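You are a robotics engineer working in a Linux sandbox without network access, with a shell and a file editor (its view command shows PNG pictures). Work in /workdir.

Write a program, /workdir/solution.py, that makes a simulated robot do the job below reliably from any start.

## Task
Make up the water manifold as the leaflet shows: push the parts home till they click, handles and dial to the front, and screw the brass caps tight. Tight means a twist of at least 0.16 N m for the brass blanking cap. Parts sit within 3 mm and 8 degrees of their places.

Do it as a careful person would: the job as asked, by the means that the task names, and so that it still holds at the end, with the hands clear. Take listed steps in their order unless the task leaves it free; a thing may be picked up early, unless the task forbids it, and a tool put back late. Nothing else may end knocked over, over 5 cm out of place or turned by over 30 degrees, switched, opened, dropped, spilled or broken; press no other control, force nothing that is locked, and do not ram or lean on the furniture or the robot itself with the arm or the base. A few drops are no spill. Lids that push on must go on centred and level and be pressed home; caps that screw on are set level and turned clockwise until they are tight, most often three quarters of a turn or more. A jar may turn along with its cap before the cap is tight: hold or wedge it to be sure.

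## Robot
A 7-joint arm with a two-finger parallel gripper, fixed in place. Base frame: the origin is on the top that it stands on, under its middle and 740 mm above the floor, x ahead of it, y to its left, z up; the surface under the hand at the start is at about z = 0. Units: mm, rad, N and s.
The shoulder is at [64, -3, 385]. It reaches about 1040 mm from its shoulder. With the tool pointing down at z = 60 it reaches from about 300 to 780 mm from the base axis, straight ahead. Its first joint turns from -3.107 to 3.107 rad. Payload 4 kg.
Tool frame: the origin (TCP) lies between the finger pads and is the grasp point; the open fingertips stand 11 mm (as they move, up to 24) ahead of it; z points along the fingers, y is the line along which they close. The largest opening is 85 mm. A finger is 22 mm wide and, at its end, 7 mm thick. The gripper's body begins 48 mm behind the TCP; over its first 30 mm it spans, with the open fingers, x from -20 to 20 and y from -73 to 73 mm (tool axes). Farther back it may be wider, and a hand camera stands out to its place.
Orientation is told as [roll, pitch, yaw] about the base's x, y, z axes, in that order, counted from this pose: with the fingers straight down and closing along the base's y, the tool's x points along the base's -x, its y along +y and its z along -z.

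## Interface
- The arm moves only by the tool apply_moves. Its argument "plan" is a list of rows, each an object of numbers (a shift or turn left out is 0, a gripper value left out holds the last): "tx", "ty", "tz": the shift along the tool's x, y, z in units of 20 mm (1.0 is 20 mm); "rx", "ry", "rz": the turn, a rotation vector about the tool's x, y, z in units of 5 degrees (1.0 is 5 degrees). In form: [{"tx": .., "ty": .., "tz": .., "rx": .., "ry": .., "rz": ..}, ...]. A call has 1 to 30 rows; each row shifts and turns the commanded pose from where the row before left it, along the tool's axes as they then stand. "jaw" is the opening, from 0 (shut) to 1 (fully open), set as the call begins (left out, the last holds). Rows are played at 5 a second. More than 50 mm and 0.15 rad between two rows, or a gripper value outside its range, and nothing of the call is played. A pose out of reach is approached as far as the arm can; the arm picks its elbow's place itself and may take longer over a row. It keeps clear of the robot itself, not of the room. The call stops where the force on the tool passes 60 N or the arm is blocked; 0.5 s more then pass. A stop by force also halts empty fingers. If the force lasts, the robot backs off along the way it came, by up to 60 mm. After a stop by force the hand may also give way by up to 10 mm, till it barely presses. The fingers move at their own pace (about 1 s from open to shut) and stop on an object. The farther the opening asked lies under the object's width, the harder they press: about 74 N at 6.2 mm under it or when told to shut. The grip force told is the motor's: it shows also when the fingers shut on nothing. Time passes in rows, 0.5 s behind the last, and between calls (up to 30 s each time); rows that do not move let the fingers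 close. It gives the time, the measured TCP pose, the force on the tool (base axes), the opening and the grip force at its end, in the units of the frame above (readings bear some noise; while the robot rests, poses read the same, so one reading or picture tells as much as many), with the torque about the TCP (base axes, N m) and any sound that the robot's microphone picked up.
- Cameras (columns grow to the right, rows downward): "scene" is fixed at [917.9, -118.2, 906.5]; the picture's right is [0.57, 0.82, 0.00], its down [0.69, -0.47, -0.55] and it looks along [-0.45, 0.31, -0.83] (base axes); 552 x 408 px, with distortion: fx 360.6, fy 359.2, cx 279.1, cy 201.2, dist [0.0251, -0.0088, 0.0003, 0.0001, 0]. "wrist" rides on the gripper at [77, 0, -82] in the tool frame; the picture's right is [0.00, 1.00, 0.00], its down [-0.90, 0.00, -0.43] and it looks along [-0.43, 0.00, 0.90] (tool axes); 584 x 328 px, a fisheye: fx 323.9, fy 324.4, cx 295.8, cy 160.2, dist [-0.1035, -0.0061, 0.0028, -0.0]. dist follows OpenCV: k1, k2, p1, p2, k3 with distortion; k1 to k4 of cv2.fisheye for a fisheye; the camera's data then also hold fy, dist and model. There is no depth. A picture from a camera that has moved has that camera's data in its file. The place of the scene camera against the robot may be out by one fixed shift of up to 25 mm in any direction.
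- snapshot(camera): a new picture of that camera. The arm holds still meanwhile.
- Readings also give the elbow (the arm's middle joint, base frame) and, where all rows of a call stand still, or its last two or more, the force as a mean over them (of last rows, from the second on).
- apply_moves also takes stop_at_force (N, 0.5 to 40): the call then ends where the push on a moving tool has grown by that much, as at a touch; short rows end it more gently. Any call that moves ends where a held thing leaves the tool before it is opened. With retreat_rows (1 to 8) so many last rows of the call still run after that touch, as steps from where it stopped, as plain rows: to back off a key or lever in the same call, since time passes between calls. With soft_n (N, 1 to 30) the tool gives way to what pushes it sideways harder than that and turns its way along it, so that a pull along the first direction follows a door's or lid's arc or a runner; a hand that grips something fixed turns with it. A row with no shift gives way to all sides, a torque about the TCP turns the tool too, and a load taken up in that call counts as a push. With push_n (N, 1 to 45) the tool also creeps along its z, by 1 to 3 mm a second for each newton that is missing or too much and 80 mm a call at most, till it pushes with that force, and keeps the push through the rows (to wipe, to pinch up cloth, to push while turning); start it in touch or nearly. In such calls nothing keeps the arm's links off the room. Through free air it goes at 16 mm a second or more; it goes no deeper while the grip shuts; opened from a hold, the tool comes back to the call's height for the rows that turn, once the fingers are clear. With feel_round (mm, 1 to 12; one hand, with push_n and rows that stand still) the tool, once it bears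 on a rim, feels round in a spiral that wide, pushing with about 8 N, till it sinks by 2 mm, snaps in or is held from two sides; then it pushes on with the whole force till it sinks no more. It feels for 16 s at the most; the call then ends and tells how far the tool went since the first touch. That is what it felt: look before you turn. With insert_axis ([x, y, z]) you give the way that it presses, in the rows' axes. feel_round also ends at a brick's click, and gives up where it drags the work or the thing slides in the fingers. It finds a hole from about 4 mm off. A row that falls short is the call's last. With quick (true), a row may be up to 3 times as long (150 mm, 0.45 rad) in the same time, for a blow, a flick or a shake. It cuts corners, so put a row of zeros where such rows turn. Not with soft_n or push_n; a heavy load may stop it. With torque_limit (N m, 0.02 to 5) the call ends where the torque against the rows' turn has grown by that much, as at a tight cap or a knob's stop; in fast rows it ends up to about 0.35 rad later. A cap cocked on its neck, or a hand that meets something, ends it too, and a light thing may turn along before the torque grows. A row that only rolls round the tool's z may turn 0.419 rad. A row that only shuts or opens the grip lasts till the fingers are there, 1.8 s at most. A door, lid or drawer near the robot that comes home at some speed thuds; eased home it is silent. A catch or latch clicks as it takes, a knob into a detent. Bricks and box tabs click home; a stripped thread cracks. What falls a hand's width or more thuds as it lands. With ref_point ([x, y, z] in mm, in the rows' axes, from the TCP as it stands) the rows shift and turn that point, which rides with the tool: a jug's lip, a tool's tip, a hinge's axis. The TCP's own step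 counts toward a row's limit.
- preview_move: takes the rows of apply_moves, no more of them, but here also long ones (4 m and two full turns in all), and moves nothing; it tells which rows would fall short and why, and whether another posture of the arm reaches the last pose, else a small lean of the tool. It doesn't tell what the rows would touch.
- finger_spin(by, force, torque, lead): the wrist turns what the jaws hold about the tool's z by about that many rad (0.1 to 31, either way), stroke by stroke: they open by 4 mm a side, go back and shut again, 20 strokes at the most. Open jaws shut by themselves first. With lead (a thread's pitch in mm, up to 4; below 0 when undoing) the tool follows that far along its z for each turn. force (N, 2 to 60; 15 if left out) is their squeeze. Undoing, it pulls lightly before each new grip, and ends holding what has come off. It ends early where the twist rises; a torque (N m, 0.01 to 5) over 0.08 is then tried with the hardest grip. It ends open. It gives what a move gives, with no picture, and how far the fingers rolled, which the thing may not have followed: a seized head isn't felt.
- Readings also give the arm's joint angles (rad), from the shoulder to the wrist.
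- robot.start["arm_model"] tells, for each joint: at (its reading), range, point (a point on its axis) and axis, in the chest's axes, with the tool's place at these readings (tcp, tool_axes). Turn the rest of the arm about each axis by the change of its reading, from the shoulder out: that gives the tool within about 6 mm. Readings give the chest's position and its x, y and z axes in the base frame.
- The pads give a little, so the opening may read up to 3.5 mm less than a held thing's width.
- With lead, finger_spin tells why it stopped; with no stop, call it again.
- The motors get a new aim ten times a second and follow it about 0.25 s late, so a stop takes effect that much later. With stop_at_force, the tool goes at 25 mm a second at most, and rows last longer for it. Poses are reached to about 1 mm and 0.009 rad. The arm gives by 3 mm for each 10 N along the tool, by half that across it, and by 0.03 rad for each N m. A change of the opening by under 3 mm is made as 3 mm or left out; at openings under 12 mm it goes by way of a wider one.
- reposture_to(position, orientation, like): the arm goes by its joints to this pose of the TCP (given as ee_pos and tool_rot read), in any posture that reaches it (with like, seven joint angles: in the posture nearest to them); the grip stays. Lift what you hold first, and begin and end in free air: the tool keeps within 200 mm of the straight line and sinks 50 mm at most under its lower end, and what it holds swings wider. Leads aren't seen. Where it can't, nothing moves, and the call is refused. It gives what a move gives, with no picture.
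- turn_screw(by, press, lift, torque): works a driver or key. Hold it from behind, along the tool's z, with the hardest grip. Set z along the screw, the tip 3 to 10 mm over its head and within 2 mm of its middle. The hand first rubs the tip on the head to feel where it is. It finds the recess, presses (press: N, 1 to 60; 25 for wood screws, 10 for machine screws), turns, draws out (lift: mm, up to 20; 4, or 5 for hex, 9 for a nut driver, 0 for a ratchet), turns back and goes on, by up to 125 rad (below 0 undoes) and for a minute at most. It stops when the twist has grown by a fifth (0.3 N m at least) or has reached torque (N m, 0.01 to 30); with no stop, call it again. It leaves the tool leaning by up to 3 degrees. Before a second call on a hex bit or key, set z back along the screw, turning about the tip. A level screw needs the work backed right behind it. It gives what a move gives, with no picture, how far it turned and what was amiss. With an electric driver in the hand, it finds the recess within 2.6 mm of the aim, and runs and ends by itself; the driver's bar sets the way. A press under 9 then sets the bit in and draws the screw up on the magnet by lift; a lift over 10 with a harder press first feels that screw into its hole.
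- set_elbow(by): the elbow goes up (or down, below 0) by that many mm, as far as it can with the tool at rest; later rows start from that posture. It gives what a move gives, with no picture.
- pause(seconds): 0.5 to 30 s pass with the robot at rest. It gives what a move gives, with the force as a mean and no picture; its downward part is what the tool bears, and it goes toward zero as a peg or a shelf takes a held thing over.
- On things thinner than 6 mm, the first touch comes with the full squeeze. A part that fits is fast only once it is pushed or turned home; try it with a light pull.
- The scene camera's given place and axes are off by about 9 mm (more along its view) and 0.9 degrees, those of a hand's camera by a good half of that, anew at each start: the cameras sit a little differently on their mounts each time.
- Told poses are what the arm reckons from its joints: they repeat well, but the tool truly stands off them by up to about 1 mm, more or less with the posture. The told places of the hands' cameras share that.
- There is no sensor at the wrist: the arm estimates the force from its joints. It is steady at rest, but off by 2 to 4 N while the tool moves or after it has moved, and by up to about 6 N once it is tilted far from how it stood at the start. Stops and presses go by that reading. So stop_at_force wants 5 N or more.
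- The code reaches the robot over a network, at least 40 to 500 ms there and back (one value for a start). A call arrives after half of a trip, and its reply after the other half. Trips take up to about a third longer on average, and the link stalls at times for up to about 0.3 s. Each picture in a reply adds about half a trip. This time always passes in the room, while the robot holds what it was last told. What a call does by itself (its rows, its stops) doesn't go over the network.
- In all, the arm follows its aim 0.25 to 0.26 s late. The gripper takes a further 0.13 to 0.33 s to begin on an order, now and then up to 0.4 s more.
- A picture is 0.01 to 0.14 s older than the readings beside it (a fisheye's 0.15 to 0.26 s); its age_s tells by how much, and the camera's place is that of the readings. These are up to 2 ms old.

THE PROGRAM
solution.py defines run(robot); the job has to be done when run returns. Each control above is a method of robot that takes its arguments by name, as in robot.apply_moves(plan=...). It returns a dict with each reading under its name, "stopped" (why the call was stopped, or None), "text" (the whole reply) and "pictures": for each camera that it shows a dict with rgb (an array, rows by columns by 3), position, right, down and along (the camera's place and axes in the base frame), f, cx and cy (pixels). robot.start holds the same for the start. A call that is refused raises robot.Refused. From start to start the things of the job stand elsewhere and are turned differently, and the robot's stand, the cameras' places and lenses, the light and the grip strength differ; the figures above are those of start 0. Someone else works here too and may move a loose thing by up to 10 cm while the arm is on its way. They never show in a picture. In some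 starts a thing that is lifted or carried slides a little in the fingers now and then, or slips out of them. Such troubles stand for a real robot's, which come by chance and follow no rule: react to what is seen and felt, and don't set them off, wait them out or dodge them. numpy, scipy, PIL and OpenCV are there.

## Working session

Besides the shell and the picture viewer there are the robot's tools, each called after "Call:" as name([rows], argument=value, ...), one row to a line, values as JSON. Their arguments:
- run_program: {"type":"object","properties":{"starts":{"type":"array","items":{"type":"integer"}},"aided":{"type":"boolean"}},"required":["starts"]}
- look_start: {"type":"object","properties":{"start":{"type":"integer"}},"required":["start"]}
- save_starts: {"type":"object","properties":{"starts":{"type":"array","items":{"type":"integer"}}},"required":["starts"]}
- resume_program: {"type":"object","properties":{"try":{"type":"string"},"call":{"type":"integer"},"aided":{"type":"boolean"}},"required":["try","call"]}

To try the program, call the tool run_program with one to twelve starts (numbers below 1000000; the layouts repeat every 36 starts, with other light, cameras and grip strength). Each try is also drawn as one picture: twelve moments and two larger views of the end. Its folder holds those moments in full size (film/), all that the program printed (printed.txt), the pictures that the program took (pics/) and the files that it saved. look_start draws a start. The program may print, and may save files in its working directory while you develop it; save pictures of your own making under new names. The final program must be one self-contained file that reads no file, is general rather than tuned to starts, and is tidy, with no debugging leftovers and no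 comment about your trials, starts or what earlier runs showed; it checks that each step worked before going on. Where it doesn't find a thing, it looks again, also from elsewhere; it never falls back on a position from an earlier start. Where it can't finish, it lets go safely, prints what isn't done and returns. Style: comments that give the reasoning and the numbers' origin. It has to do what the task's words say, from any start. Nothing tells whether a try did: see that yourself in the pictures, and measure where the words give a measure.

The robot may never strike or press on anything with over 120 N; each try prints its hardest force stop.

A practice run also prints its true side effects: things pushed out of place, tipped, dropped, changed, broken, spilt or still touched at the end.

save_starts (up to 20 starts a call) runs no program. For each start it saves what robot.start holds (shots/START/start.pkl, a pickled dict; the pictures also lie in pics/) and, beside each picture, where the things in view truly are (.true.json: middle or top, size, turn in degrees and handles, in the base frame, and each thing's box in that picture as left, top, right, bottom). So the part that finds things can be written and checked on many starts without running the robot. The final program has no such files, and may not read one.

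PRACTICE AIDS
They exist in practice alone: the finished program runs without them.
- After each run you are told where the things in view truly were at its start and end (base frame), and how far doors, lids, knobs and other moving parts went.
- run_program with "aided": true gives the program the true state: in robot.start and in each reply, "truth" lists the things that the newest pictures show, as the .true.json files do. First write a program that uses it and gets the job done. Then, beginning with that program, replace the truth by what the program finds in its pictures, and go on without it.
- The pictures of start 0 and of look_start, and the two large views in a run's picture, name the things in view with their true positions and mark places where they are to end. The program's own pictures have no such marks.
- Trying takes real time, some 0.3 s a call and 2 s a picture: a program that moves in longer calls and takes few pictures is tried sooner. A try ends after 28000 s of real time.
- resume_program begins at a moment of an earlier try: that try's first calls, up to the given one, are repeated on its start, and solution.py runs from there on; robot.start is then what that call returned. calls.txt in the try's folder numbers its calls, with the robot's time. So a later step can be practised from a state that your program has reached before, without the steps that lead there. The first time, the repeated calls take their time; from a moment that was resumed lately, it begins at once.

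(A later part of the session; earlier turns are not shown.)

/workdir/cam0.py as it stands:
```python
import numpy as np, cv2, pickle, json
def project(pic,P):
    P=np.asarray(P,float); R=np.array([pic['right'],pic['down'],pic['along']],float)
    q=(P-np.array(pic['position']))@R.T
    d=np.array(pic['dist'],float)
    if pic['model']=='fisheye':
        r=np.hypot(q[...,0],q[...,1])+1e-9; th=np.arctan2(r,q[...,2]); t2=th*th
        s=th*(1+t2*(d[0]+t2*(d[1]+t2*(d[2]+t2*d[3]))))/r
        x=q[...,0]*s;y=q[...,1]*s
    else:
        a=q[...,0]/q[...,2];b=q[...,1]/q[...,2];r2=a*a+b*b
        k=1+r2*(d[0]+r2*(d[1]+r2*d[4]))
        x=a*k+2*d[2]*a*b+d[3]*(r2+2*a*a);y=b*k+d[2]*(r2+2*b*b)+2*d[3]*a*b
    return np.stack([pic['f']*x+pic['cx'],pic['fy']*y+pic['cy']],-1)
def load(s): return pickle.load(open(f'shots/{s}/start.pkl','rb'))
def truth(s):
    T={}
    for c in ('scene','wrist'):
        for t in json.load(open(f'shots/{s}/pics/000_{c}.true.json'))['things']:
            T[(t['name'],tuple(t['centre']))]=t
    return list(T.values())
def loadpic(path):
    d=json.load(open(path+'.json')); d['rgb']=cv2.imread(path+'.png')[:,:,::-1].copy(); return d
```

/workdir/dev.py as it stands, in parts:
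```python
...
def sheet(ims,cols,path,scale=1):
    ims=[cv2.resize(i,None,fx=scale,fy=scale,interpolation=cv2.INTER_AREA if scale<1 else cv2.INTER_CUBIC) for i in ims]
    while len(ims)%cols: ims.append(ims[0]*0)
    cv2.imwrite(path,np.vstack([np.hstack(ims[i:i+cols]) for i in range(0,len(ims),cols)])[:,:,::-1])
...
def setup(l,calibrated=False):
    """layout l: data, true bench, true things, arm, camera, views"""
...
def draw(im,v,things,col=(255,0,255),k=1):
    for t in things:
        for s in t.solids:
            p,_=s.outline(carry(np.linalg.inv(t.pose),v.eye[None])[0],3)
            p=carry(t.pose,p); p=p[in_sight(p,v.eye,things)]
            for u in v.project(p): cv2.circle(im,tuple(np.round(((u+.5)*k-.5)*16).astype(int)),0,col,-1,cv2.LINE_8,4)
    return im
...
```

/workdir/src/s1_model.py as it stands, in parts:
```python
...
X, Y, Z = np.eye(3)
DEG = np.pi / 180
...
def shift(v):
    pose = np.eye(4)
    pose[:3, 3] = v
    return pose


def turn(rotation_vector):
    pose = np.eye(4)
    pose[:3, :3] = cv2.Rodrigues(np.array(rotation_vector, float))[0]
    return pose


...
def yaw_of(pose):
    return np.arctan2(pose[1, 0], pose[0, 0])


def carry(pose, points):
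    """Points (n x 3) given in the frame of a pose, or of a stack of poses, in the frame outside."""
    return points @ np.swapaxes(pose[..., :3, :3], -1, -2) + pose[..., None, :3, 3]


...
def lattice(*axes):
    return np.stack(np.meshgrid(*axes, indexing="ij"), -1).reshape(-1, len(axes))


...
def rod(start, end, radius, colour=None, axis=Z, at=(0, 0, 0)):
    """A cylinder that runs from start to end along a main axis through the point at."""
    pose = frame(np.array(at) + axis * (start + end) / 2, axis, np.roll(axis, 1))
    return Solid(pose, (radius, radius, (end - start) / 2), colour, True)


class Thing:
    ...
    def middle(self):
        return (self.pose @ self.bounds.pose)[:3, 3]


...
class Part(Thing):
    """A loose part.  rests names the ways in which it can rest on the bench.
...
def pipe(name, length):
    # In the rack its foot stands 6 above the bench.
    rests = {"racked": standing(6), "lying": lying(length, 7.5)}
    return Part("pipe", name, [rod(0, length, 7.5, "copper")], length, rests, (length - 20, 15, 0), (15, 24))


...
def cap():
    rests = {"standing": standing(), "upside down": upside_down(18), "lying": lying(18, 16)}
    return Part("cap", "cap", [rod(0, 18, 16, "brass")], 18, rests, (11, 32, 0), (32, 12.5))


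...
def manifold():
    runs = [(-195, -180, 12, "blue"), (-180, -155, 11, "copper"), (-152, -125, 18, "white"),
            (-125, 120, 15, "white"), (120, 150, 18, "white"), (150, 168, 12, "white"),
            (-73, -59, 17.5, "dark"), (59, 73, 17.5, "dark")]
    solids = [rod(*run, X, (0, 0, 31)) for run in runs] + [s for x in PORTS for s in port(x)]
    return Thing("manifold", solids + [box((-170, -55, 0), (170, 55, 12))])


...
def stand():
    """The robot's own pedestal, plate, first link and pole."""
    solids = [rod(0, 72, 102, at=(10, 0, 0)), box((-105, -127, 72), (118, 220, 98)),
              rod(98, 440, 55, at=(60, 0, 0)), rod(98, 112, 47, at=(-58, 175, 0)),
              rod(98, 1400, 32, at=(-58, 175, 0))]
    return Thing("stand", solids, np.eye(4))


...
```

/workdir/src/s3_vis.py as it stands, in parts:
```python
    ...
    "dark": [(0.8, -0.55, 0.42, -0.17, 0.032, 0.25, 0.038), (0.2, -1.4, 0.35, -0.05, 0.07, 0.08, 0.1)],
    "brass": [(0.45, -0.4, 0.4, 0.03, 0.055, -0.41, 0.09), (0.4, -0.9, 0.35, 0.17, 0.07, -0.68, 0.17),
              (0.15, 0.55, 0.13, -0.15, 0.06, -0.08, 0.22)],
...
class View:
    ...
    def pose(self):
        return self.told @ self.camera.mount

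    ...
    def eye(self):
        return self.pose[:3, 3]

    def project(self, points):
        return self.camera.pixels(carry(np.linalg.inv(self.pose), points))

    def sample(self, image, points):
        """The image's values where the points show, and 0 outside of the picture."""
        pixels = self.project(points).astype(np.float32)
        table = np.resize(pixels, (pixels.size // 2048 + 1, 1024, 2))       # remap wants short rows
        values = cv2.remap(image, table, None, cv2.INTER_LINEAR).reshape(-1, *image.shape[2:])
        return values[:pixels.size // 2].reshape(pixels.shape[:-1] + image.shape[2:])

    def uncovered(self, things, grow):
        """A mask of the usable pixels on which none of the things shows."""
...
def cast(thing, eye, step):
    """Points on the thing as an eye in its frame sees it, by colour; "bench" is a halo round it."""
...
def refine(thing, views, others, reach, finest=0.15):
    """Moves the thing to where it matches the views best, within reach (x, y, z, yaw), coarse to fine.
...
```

View /workdir/v/a.png

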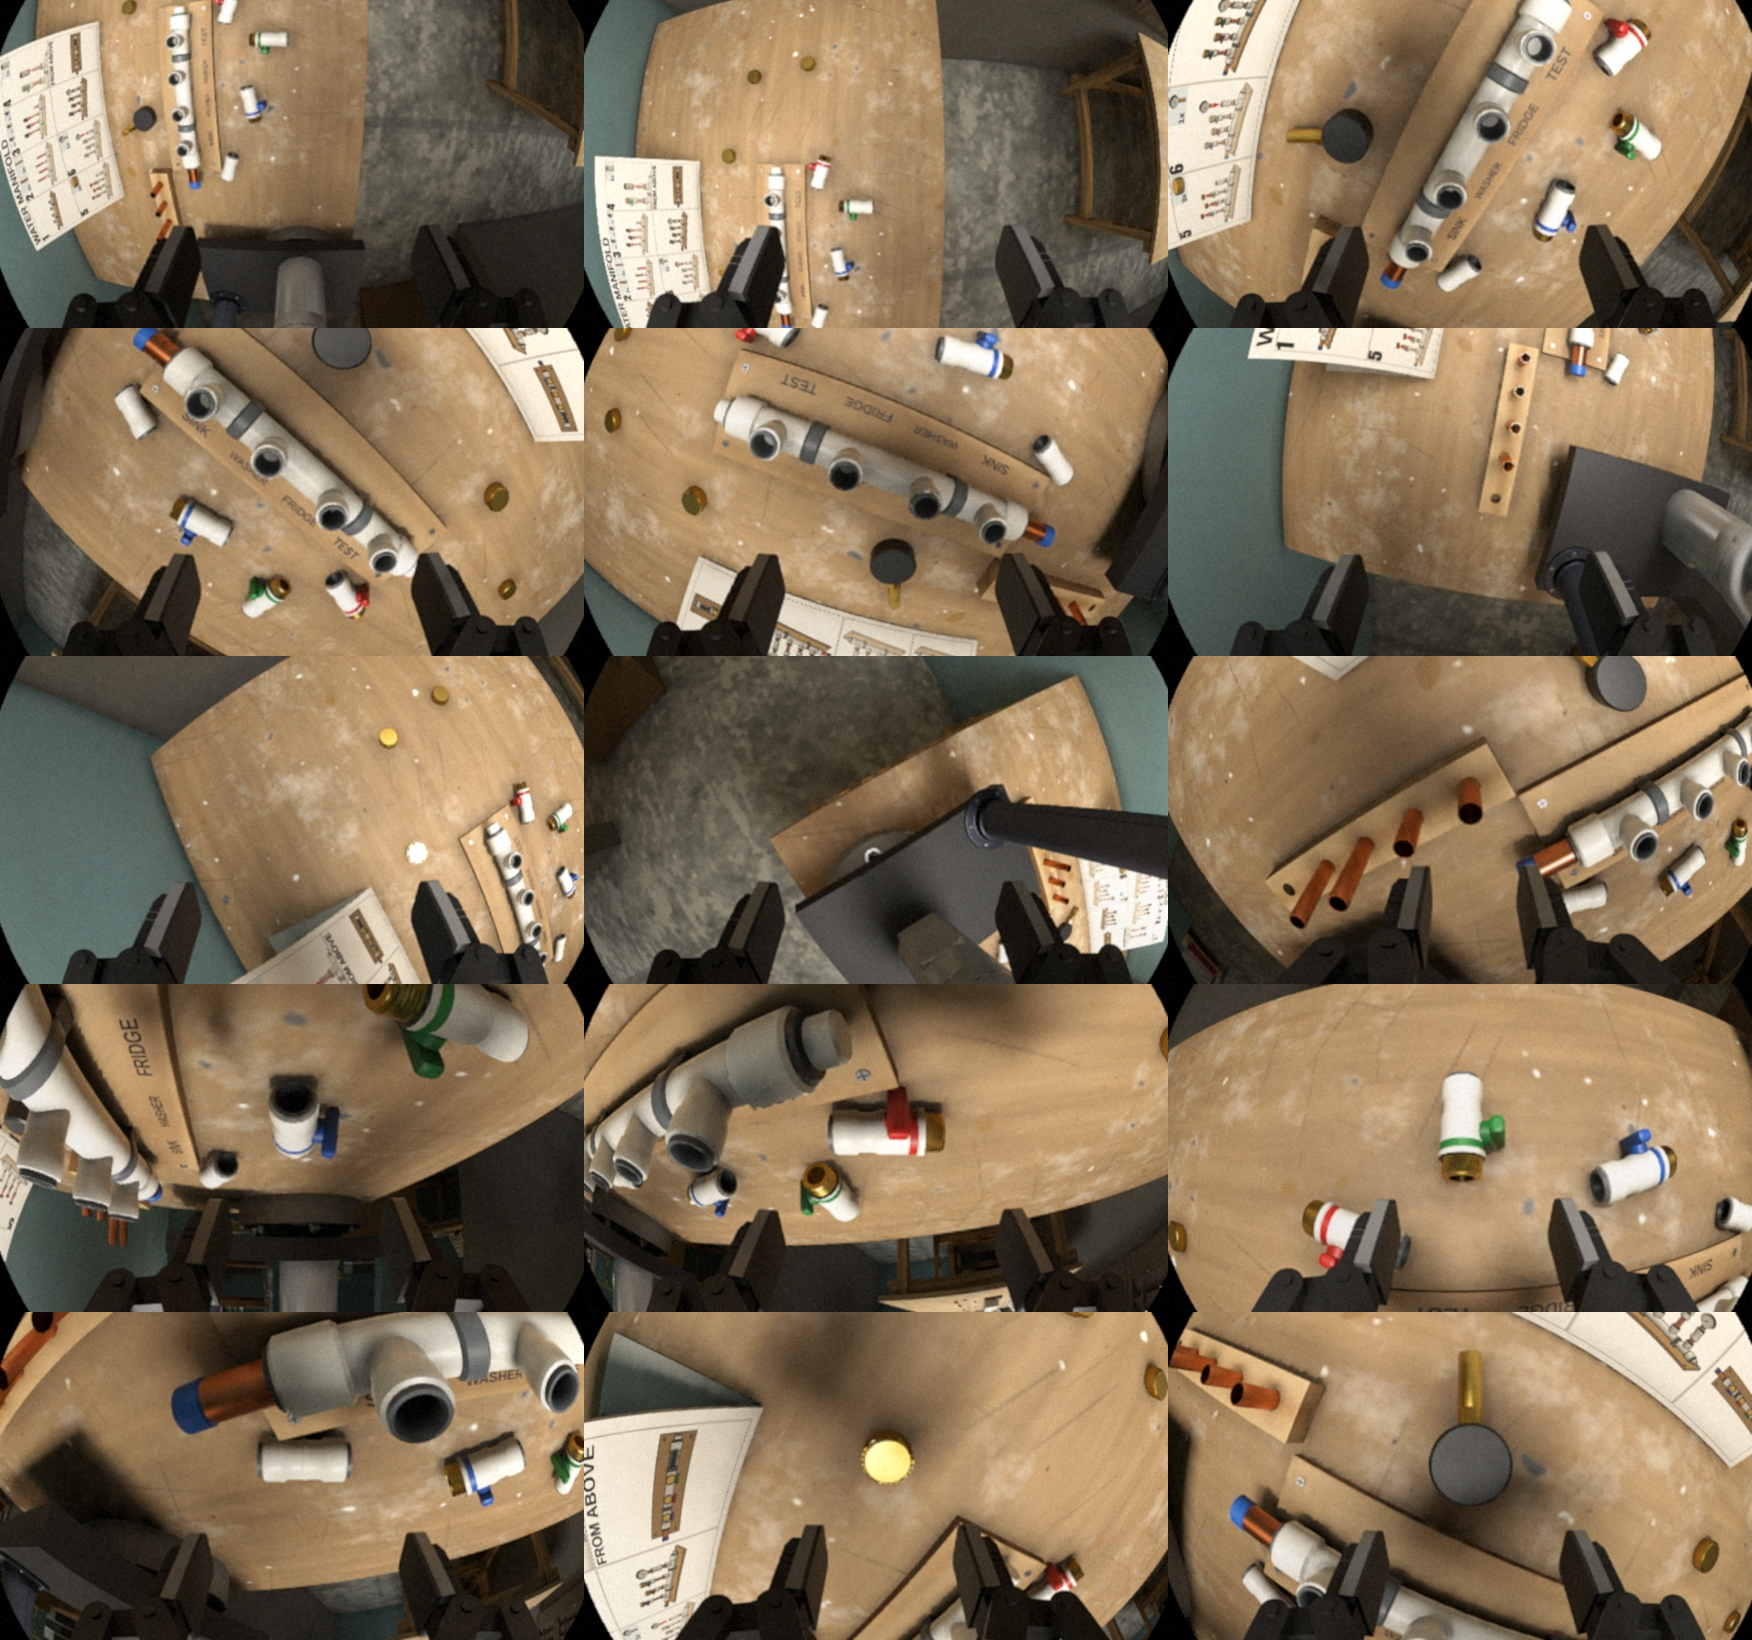

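```bash
cd /workdir && python - <<'EOF'
import re
s=open('src/s3_vis.py').read()
old=s[s.index('    "brass": [(0.45'):s.index('    "copper"')]
new='''    "brass": [(0.5, -0.4, 0.4, 0.03, 0.055, -0.41, 0.09), (0.45, -0.9, 0.35, 0.17, 0.07, -0.68, 0.17),
              (0.05, 0.4, 0.15, -0.08, 0.06, -0.4, 0.12)],
    "polished": [(0.45, -0.4, 0.4, 0.03, 0.055, -0.41, 0.09), (0.35, -0.9, 0.35, 0.17, 0.07, -0.68, 0.17),
                 (0.2, 0.55, 0.13, -0.15, 0.06, -0.08, 0.22)],
'''
s=s.replace(old,new)
open('src/s3_vis.py','w').write(s)
s=open('src/s1_model.py').read()
s=s.replace('''Part("cap", "cap", [rod(0, 18, 16, "brass")], 18''','''Part("cap", "cap", [rod(0, 18, 16, "polished")], 18''')
open('src/s1_model.py','w').write(s)
EOF
cat > t19.py <<'EOF'
from dev import *
from multiprocessing import Pool
def one(l):
    rng=np.random.default_rng(l)
    d,B,W,arm,cam,V=setup(l,True); out=[]
    for v in V:
        if not v.label.startswith('hover'): continue
        n=v.label[6:]; c=[t for t in W if t.name==n]
        p=min(c,key=lambda t:np.linalg.norm(v.project(t.middle[None])[0]-[292,150]))
        true=p.pose.copy(); m=p.middle
        a=rng.uniform(-8,8)*DEG*(p.rest=='lying')
        p.pose=shift(np.r_[rng.uniform(-5,5,2),0])@shift(m)@turn(Z*a)@shift(-m)@true
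        t=time.time()
        r=refine(p,[v],[t for t in W if t is not p and t.name!='walls'],(10,10,0,0.25*(p.rest=='lying')))
        e=p.middle-m; R=Rotation.from_matrix(p.pose[:3,:3]@true[:3,:3].T).as_rotvec()[2]/DEG
        out.append((n,l,*(e@true[:3,:3] if p.rest=='lying' else e),R,*r,time.time()-t)); p.pose=true
    return out
if __name__=='__main__':
    R=sum(Pool(2).map(one,range(36)),[])
    for n in sorted({r[0] for r in R}):
        a=np.array([r[1:] for r in R if r[0]==n])
        print(n,'median',np.median(a[:,1:],0),'\n    sd',a[:,1:].std(0),'min',a[:,5:8].min(0))
        for r in a:
            if np.linalg.norm(r[1:4]-np.median(a[:,1:4],0))>1.8 or abs(r[4])>3: print('       ',r)
EOF
time python t19.py
```

```text
blue valve median [   0.13   -0.02   -0.78   -0.16    0.85    0.66 5119.5     0.33] 
    sd [  1.71   0.27   1.41   2.43   0.13   0.04 756.94   0.01] min [   0.43    0.51 3303.03]
        [   0.      2.01   -0.32   -0.8    -0.57    0.86    0.69 5897.26    0.36]
        [   5.      0.44   -0.07   -3.3     0.04    0.55    0.62 4519.81    0.33]
        [   7.      2.02   -0.32    1.36    0.08    0.59    0.59 4233.24    0.3 ]
        [   8.     -1.69    0.27   -1.6    -1.2     0.88    0.65 4541.47    0.32]
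        [  16.     -8.76    1.39   -2.06   -2.88    0.43    0.51 5336.55    0.33]
        [  21.      0.13   -0.02    4.89   -0.53    0.69    0.58 3521.34    0.31]
        [  22.      0.36   -0.06    1.4    -0.01    0.87    0.67 5862.46    0.34]
        [  23.      2.21   -0.35   -1.25    0.42    0.87    0.67 6223.67    0.33]
        [  25.      0.76   -0.12   -0.83   14.      0.79    0.75 3303.03    0.33]
        [  30.     -1.21    0.19    1.8     0.03    0.87    0.62 6883.12    0.34]
cap median [  -0.3    -0.04    0.      0.      0.8     0.56 2388.63    0.25] 
    sd [  1.3    1.05   0.     0.     0.07   0.08 181.21   0.01] min [   0.58    0.41 2158.8 ]
        [   1.      1.73   -0.81    0.      0.      0.76    0.58 2313.66    0.26]
        [   5.      1.19   -2.65    0.      0.      0.66    0.41 2475.9     0.25]
        [   8.      3.03    0.28    0.      0.      0.79    0.51 2467.48    0.24]
        [   9.      2.14   -1.38    0.      0.      0.63    0.46 2158.8     0.24]
        [  10.      0.75   -1.76    0.      0.      0.73    0.58 2396.11    0.24]
        [  16.      2.65   -1.1     0.      0.      0.74    0.49 2604.08    0.24]
        [  17.      1.77   -0.63    0.      0.      0.81    0.65 2409.51    0.25]
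        [  22.      1.47    0.72    0.      0.      0.58    0.45 2544.69    0.25]
        [  23.     -0.46   -2.07    0.      0.      0.77    0.52 2941.07    0.26]
        [  26.     -1.92    1.61    0.      0.      0.79    0.51 2428.87    0.25]
        [  30.      1.97   -0.38    0.      0.      0.66    0.47 2961.54    0.25]
        [  34.      0.28    2.34    0.      0.      0.83    0.59 2458.8     0.26]
        [  35.      1.77   -0.83    0.      0.      0.82    0.52 2577.88    0.25]
coupler median [   0.2     0.     -0.18   -0.06    0.93    0.5  3648.74    0.35] 
    sd [  0.88   0.     1.77   6.12   0.14   0.09 587.86   0.02] min [   0.38    0.09 1623.  ]
        [   0.      1.99    0.      0.01  -22.71    0.38    0.09 4456.15    0.38]
        [   8.      0.18    0.      5.33   -0.23    0.78    0.53 2901.96    0.33]
        [  12.      1.27    0.     -0.12    3.22    0.98    0.44 3053.39    0.37]
        [  15.     -1.76    0.      1.53   -1.02    0.57    0.6  2523.78    0.31]
        [  16.     -0.61    0.     -3.29   -0.48    0.71    0.44 1623.      0.29]
        [  17.      1.09    0.      0.29   20.87    0.98    0.44 3872.3     0.34]
        [  18.      0.57    0.     -0.7     3.38    0.75    0.58 2740.58    0.32]
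        [  21.     -0.29    0.     -0.3     6.09    0.96    0.44 3716.2     0.36]
        [  22.     -1.14    0.     -4.76   -0.59    0.78    0.49 3266.24    0.32]
        [  23.      1.2     0.     -4.01   -0.38    0.67    0.51 3710.32    0.35]
        [  30.      0.38    0.     -4.16   -1.73    0.74    0.44 4340.63    0.35]
        [  34.      1.2     0.     -1.15   18.27    0.63    0.58 3052.67    0.36]
        [  35.     -0.51    0.      2.91    0.73    0.7     0.54 3051.74    0.33]
gauge median [   0.     -0.03    0.09   -0.      0.78    0.73 7308.19    0.29] 
    sd [   0.17    0.75    1.33    0.75    0.12    0.1  1116.96    0.01] min [   0.49    0.56 3450.48]
        [   1.      0.      0.61   -1.81    0.18    0.83    0.71 7810.57    0.29]
        [   8.     -0.     -1.8     3.14   -0.79    0.8     0.73 6199.09    0.29]
        [  12.      0.      0.      2.05   -0.05    0.78    0.83 6719.48    0.29]
        [  15.     -0.     -0.25    2.45   -0.46    0.78    0.63 6895.65    0.28]
        [  16.      0.      0.58   -1.64   -0.      0.63    0.57 8318.99    0.29]
        [  18.     -0.     -0.18   -2.19   -1.13    0.49    0.78 4984.99    0.28]
        [  23.     -0.     -0.43    4.01   -0.69    0.52    0.71 6733.26    0.28]
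        [  30.     -0.     -0.73   -0.06    3.69    0.64    0.6  7101.34    0.29]
        [  32.      0.      1.68    0.72    0.37    0.79    0.84 7774.      0.31]
        [  34.     -0.     -1.48    2.62   -0.45    0.72    0.69 6157.25    0.28]
green valve median [  -0.03    0.     -1.14    0.02    0.83    0.63 5078.94    0.33] 
    sd [  0.81   0.13   1.1    0.47   0.13   0.04 732.8    0.01] min [   0.47    0.53 3252.07]
        [   5.     -0.41    0.07    1.03    0.94    0.47    0.65 4599.3     0.35]
        [  16.     -0.16    0.03   -3.88   -0.2     0.86    0.64 5558.44    0.32]
        [  17.     -1.78    0.28    0.76    1.31    0.62    0.63 4746.46    0.32]
        [  22.     -0.44    0.07    1.04    0.1     0.87    0.62 5883.73    0.32]
        [  26.      2.29   -0.36   -0.24   -0.04    0.86    0.68 5387.6     0.33]
        [  32.      0.57   -0.09    0.68    0.14    0.84    0.61 4997.58    0.37]
red valve median [   0.08   -0.01   -0.64   -0.19    0.84    0.65 5190.66    0.33] 
    sd [  0.78   0.12   1.63   0.55   0.13   0.04 929.73   0.01] min [   0.44    0.49 3297.34]
        [   1.      0.91   -0.14    1.32    0.54    0.44    0.59 3609.84    0.33]
        [   8.     -0.61    0.1    -2.36    0.46    0.85    0.68 5303.55    0.33]
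        [  12.      0.56   -0.09   -2.5     0.15    0.55    0.66 4071.03    0.33]
        [  15.      0.28   -0.04   -2.64   -0.19    0.87    0.67 5258.17    0.32]
        [  16.      0.4    -0.06   -4.91   -0.27    0.71    0.59 6220.95    0.32]
        [  17.      2.03   -0.32   -0.66   -0.25    0.86    0.65 5234.88    0.33]
        [  22.     -0.93    0.15   -2.12   -0.19    0.87    0.64 6004.32    0.33]
        [  23.      0.4    -0.06    1.34   -0.85    0.88    0.67 6881.84    0.34]
        [  24.     -0.35    0.06    1.45   -0.06    0.84    0.66 5187.04    0.32]
        [  26.      1.97   -0.31    1.46   -0.42    0.87    0.68 5380.21    0.32]
        [  28.      1.13   -0.18    3.21   -0.59    0.7     0.49 3711.55    0.3 ]
        [  30.      0.36   -0.06    2.22   -1.1     0.87    0.62 6753.68    0.33]
        [  35.      0.25   -0.04   -3.27   -1.2     0.71    0.69 4353.68    0.32]
short pipe median [   0.67   -0.23    0.      0.      0.71    0.9  1090.53    0.24] 
    sd [  1.2    0.7    0.     0.     0.07   0.11 204.11   0.01] min [  0.47   0.67 906.31]
        [   8.      2.61    1.16    0.      0.      0.74    0.77 1055.95    0.24]
        [  16.      4.15    0.63    0.      0.      0.69    0.9  1120.24    0.23]
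        [  19.     -1.21   -0.23    0.      0.      0.72    0.95 1248.63    0.24]
        [  26.     -1.17    0.36    0.      0.      0.79    1.01 1360.51    0.24]
        [  30.      4.21    0.14    0.      0.      0.71    0.9  1700.69    0.25]
        [  34.     -1.12    0.55    0.      0.      0.79    0.93 1343.63    0.26]
real	0m46.024s
user	1m20.098s
sys	0m1.643s
```

```bash
cd /workdir && cat > t20.py <<'EOF'
from dev import *
ims=[]
for l,lab in [(7,'hover coupler'),(7,'hover red valve'),(0,'hover coupler'),(17,'hover coupler'),(34,'hover coupler'),(16,'hover blue valve')]:
    d,B,W,arm,cam,V=setup(l,True)
    v=[v for v in V if v.label==lab][0]
    im=cv2.resize(v.rgb,None,fx=1.6,fy=1.6,interpolation=cv2.INTER_CUBIC)
    ims.append(draw(im,v,[t for t in W if t.name not in('walls','stand')],k=1.6))
sheet(ims,2,'v/a.png')
EOF
python t20.py
```

```text
(no output)
```

View /workdir/v/a.png

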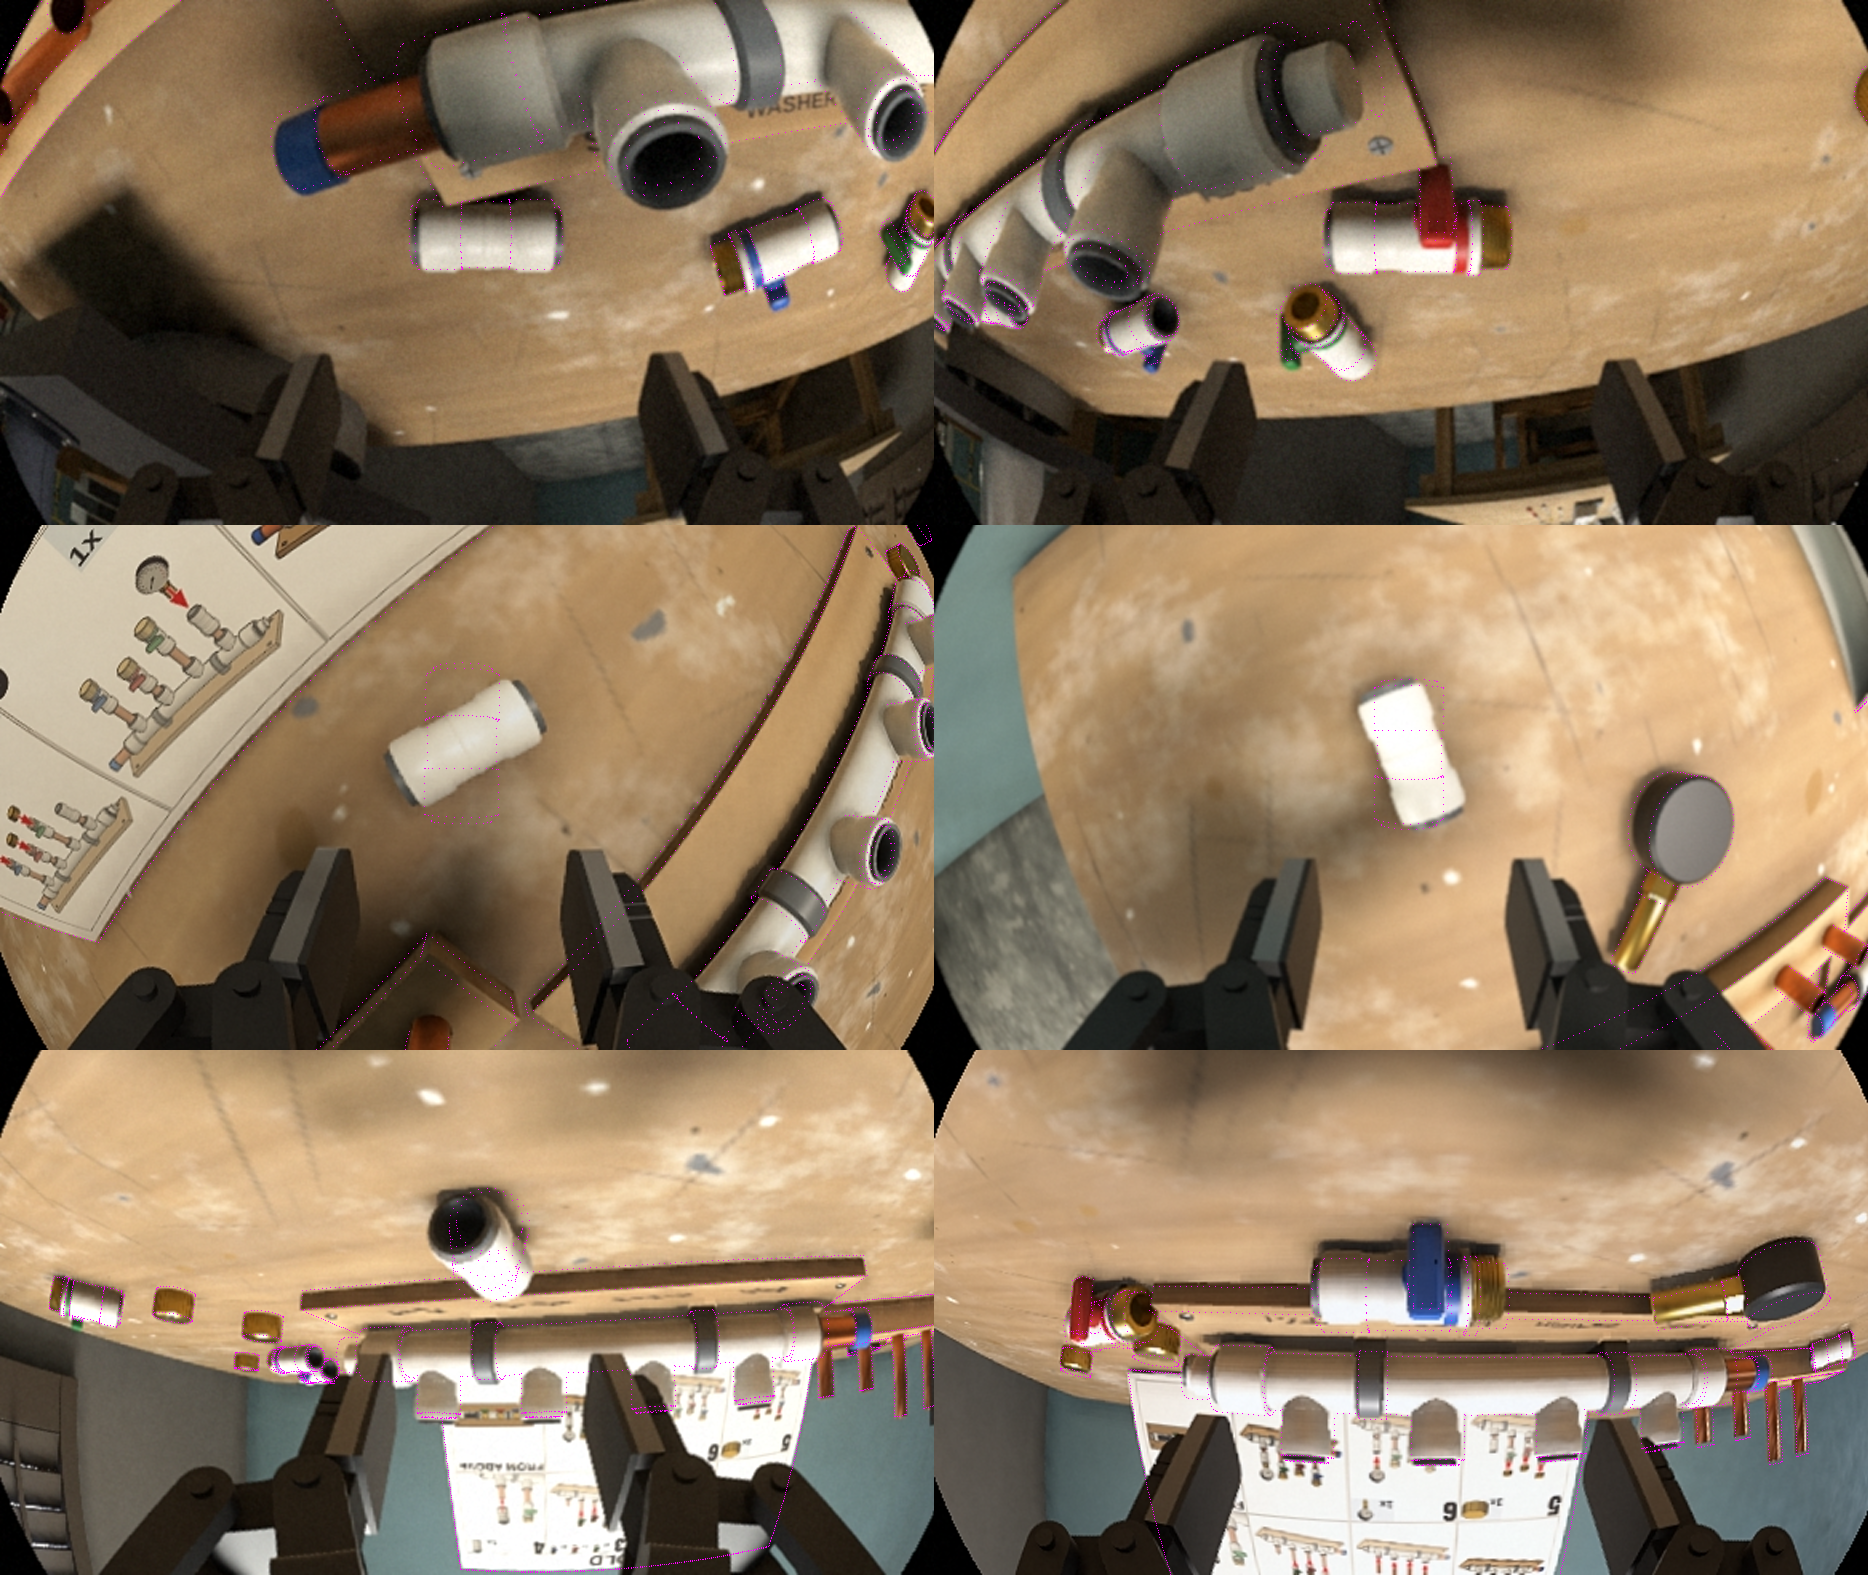

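```bash
cd /workdir && cat >> src/s3_vis.py <<'EOF'


class Chart:
    """What several views together say about the colour at any point, leaving out where known things show."""

    def __init__(self, views, known):
        self.views, self.known = views, list(known)
        self.masks = [view.uncovered(self.known, 3) for view in views]

    def cover(self, thing):
        self.known.append(thing)
        self.masks = [mask * view.uncovered([thing], 3) for mask, view in zip(self.masks, self.views)]

    def evidence(self, colour, points):
        total, weight = 0, 0.02
        for view, mask in zip(self.views, self.masks):
            seen = view.sample(np.dstack([view.evidence[colour] * mask, mask]), points)
            nearness = 400 ** 2 / ((points - view.eye) ** 2).sum(-1)
            total, weight = total + nearness * seen[..., 0], weight + nearness * seen[..., 1]
        return total / weight

    def search(self, thing, rest, places, yaws):
        """The poses at which the thing, resting so, matches best: a few different ones, the best first."""
        step = np.sqrt(np.prod(np.sort(thing.bounds.half)[1:]) / 35)
        faces = cast(thing, carry(np.linalg.inv(rest), 3000 * Z[None])[0], step)
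        faces = {colour: carry(rest, points) for colour, points in faces.items()}
        counts = {colour: len(points) for colour, points in faces.items() if colour != "bench"}
        # A place is worth a closer look only if the middle of the thing's main colour shows there.
        main = max(counts, key=counts.get)
        anchor = min(faces[main], key=lambda point: np.linalg.norm(point - faces[main].mean(0)))
        places = places[np.argsort(-self.evidence(main, places + Z * anchor[2]))[:len(places) // 25]]
        poses = np.array([turn(Z * yaw) @ shift(-anchor * [1, 1, 0]) for yaw in yaws] * len(places))
        poses[:, :3, 3] += np.repeat(places, len(yaws), axis=0)
        for thinning, keep in ((16, 1500), (2, 200)):
            scores = 0
            for colour, points in faces.items():
                weight = counts[colour] / sum(counts.values()) if colour in counts else 0.5
                chosen = np.random.default_rng(0).permutation(points)[::thinning]
                scores = scores + weight * self.evidence(colour, carry(poses, chosen)).mean(-1)
            poses = poses[np.argsort(-scores)[:keep]]
        best = []
        for pose in poses @ rest:
            corners = carry(pose, lattice(*zip(-thing.bounds.half, thing.bounds.half)) + thing.bounds.pose[:3, 3])
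            if all(np.abs(corners - other).max() > thing.bounds.half.max() for other, _ in best):
                best.append((corners, pose))
        return [pose for _, pose in best[:2]]
EOF
cat > t21.py <<'EOF'
from dev import *
from multiprocessing import Pool
def one(l):
    d,B,W,arm,cam,V=setup(l,False); out=[]
    t=time.time()
    m=manifold(); ch=Chart(V[:2],[stand()])
    places=lattice(np.arange(100,800,6),np.arange(-650,650,6),[0])
    res=[]
    for p in ch.search(m,np.eye(4),places,np.arange(0,360,5)*DEG):
        m.pose=p; e0=np.linalg.inv(B)@p
        r=refine(m,V[:2],[stand()],(16,16,24,0.08),finest=1)
        e=np.linalg.inv(B)@m.pose
        res.append('%s %4.0f -> %s %6.1f  %s'%(e0[:2,3].round(),yaw_of(e0)/DEG,e[:3,3].round(),yaw_of(e)/DEG,np.array(r)))
    return '%2d %.1fs '%(l,time.time()-t)+' | '.join(res)
if __name__=='__main__':
    for r in Pool(2).imap(one,range(36)): print(r)
EOF
export OMP_NUM_THREADS=1 OPENBLAS_NUM_THREADS=1; time python t21.py
```

```text
 0 1.8s [101. 208.]   85 -> [104. 239.  40.]   87.0  [   0.06    0.11 4046.81] | [  57. -387.]  -45 -> [  77. -417.  -16.]  -37.6  [   0.72    0.06 6056.42]
 1 1.6s [48. -9.]  180 -> [ 63. -15. -22.]  179.3  [   0.66    0.42 5425.86] | [ 35. 321.]  -65 -> [ 28. 299. -46.]  -56.1  [   0.72    0.1  4745.29]
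 2 1.7s [-229.  351.]  -45 -> [-244.  329.  -33.]  -36.1  [   0.83    0.11 3325.08] | [-189.  288.]  140 -> [-179.  302.  -34.]  146.4  [   0.81    0.12 3730.96]
 3 1.8s [167. 281.]  150 -> [152. 302. -46.]  155.6  [   0.75    0.12 4468.21] | [-29. 290.]  130 -> [-36. 319. -20.]  137.9  [   0.65    0.09 6668.99]
 4 1.7s [110. 284.] -160 -> [ 98. 289.  38.] -162.9  [   0.67    0.13 4114.79] | [  62. -382.]  -40 -> [  88. -412.  -10.]  -33.4  [   0.72    0.07 6127.7 ]
 5 1.6s [-129.  300.]   -0 -> [-98. 325.  46.]    0.9  [   0.41    0.16 6964.99] | [-117.  316.]  -60 -> [-131.  307.  -44.]  -54.3  [   0.48    0.08 3974.63]
 6 1.9s [67.  5.]  180 -> [69.  3. -8.]  179.9  [   0.58    0.45 6032.33] | [-57.  14.]   -0 -> [-64.   2. -16.]   -0.4  [   0.45    0.42 6695.91]
 7 1.8s [  55. -383.]  -35 -> [  85. -412.  -32.]  -26.1  [   0.74    0.07 5579.42] | [ 78. 215.]  135 -> [ 48. 246.  32.]  137.3  [   0.5     0.09 4961.17]
 8 1.8s [3. 0.]  180 -> [ 3. -1. -4.]  179.4  [   0.74    0.54 6770.48] | [-52.  11.]   -5 -> [-63.  -0.  -4.]   -1.0  [   0.45    0.44 6854.36]
 9 1.7s [-45. 370.]  -60 -> [-13. 354.  -8.]  -51.8  [   0.75    0.09 4501.41] | [120. 364.]  -50 -> [149. 335. -30.]  -41.1  [   0.78    0.13 3820.15]
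10 1.8s [-63.   4.]   -0 -> [-68.  -8. -11.]   -0.1  [   0.45    0.42 6392.02] | [52. -5.]  180 -> [ 66. -10. -15.]  179.1  [   0.68    0.42 5224.53]
11 1.7s [  50. -388.]  -40 -> [  73. -418.  -26.]  -35.0  [   0.66    0.06 5779.26] | [ 117. -368.]  -90 -> [ 140. -399.   46.]  -98.0  [   0.49    0.05 5996.94]
12 1.5s [1. 2.]    0 -> [ -3.   8. -14.]   -0.1  [   0.89    0.54 4645.33] | [61. -9.]  175 -> [ 64.   8. -18.] -180.0  [   0.57    0.39 4594.47]
13 1.8s [127. 198.]  140 -> [ 95. 211.  33.]  147.2  [   0.68    0.09 5006.74] | [162. 193.]   65 -> [136. 223.  43.]   56.4  [   0.4     0.09 4289.57]
14 1.9s [69.  9.]  180 -> [ 70.   3. -22.]  179.6  [   0.45    0.35 6603.99] | [-10. 266.]  155 -> [-26. 293. -10.]  163.9  [   0.66    0.13 4680.19]
15 1.7s [72. -2.]  180 -> [ 67.   9. -20.]  180.0  [   0.61    0.47 4550.23] | [-1.  2.]    0 -> [  1.   7. -10.]    0.0  [   0.92    0.61 4541.97]
16 1.7s [-0. -4.]  180 -> [ 5. -6.  0.]  179.4  [   0.77    0.55 6328.85] | [-98. 300.]  -65 -> [-84. 281. -46.]  -56.5  [   0.53    0.11 2727.07]
17 1.8s [-1. -4.]    0 -> [ 3.  2. -5.]    0.3  [   0.93    0.51 4861.88] | [71. -9.]  175 -> [69.  3. -8.] -179.6  [   0.65    0.38 4647.25]
18 1.9s [114. 209.]  165 -> [104. 230.   2.]  172.2  [   0.66    0.16 4669.78] | [  54. -371.]  -30 -> [  70. -399.  -10.]  -24.0  [   0.79    0.08 5719.66]
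19 2.0s [61.  0.]  180 -> [ 61.  -2. -13.] -179.7  [   0.48    0.42 6683.16] | [-55. 164.]   25 -> [-32. 174. -45.]   26.1  [   0.51    0.12 5070.74]
20 1.8s [-5.  2.]    0 -> [ 6.  5. -4.]    0.3  [   0.86    0.56 5151.05] | [ 8. -2.] -180 -> [ 6.  4. -4.] -180.0  [   0.75    0.55 4967.52]
21 1.9s [61.  3.]  180 -> [ 75.  -4. -22.]  179.6  [   0.66    0.38 5152.52] | [-57. 222.]  155 -> [-59. 260. -22.]  162.3  [   0.6     0.1  4969.08]
22 1.9s [-73. 369.]  -45 -> [-42. 359. -16.]  -42.0  [   0.65    0.11 4422.98] | [-111.  300.]   20 -> [-114.  290.   -4.]   15.4  [   0.44    0.1  6273.05]
23 1.8s [16. -4.]  180 -> [15. -3.  8.]  179.6  [   0.67    0.39 6795.77] | [-102.  351.]  -55 -> [-96. 326. -30.]  -50.4  [   0.77    0.1  2612.95]
24 2.0s [  42. -365.]  -30 -> [  60. -394.  -22.]  -21.1  [   0.82    0.07 5549.97] | [ 116. -397.]  -65 -> [ 114. -428.   46.]  -58.4  [   0.61    0.05 7183.83]
25 2.3s [-11.  -1.]  180 -> [ 4. -5. -9.]  179.7  [   0.8     0.58 6151.68] | [-58.  10.]   -5 -> [-61.  -7. -20.]   -0.4  [   0.44    0.42 6236.15]
26 1.7s [-169.  357.]  -45 -> [-141.  337.  -46.]  -40.8  [   0.57    0.1  3904.18] | [  3. 276.]  140 -> [ 27. 295. -28.]  148.9  [   0.72    0.11 4688.03]
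27 1.4s [ 60. -10.]  180 -> [61. -6.  2.]  180.0  [   0.27    0.5  3174.62] | [-12.  14.]  -10 -> [-5. -7.  0.]   -1.1  [   0.76    0.63 2974.1 ]
28 1.9s [ 58. -12.]  180 -> [ 59. -18. -12.]  179.9  [   0.49    0.36 5811.63] | [-65.  -2.]   -5 -> [-74. -16.  -8.]   -0.3  [   0.43    0.39 6374.96]
29 1.8s [68.  3.]  180 -> [ 73.  -2. -20.]  179.7  [   0.51    0.39 6038.21] | [119. 291.]  135 -> [110. 321. -46.]  138.9  [   0.65    0.08 4117.86]
30 1.8s [ 14. 260.] -175 -> [  9. 267. -44.] -175.0  [   0.6     0.13 4227.12] | [52.  0.]  180 -> [ 59.  -6. -26.]  179.3  [   0.46    0.26 6418.84]
31 2.0s [68.  3.]  180 -> [ 69.  -2. -14.]  180.0  [   0.5     0.38 6297.94] | [217. 335.] -160 -> [206. 342. -39.] -153.4  [   0.76    0.08 4753.45]
32 1.8s [-54. 334.]  -50 -> [-35. 304.  28.]  -41.1  [   0.7     0.08 4832.46] | [170. 322.]  -55 -> [182. 292. -46.]  -46.1  [   0.63    0.12 3789.54]
33 1.8s [-110.  281.]  -65 -> [-111.  271.  -46.]  -56.1  [   0.49    0.09 3951.75] | [-171.  232.]    5 -> [-140.  204.   42.]   -1.2  [   0.27    0.11 5578.32]
34 1.9s [ 15. 346.]  -60 -> [ 31. 335. -46.]  -52.3  [   0.63    0.12 4069.19] | [137. 253.]  150 -> [128. 274. -45.]  156.7  [   0.76    0.12 3656.73]
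35 2.2s [59.  3.]  180 -> [61.  3. -8.]  179.6  [   0.49    0.41 6333.44] | [-65.  12.]   -0 -> [-72.   2. -12.]   -0.1  [   0.49    0.43 6587.51]
real	0m36.510s
user	1m6.381s
sys	0m4.962s
```

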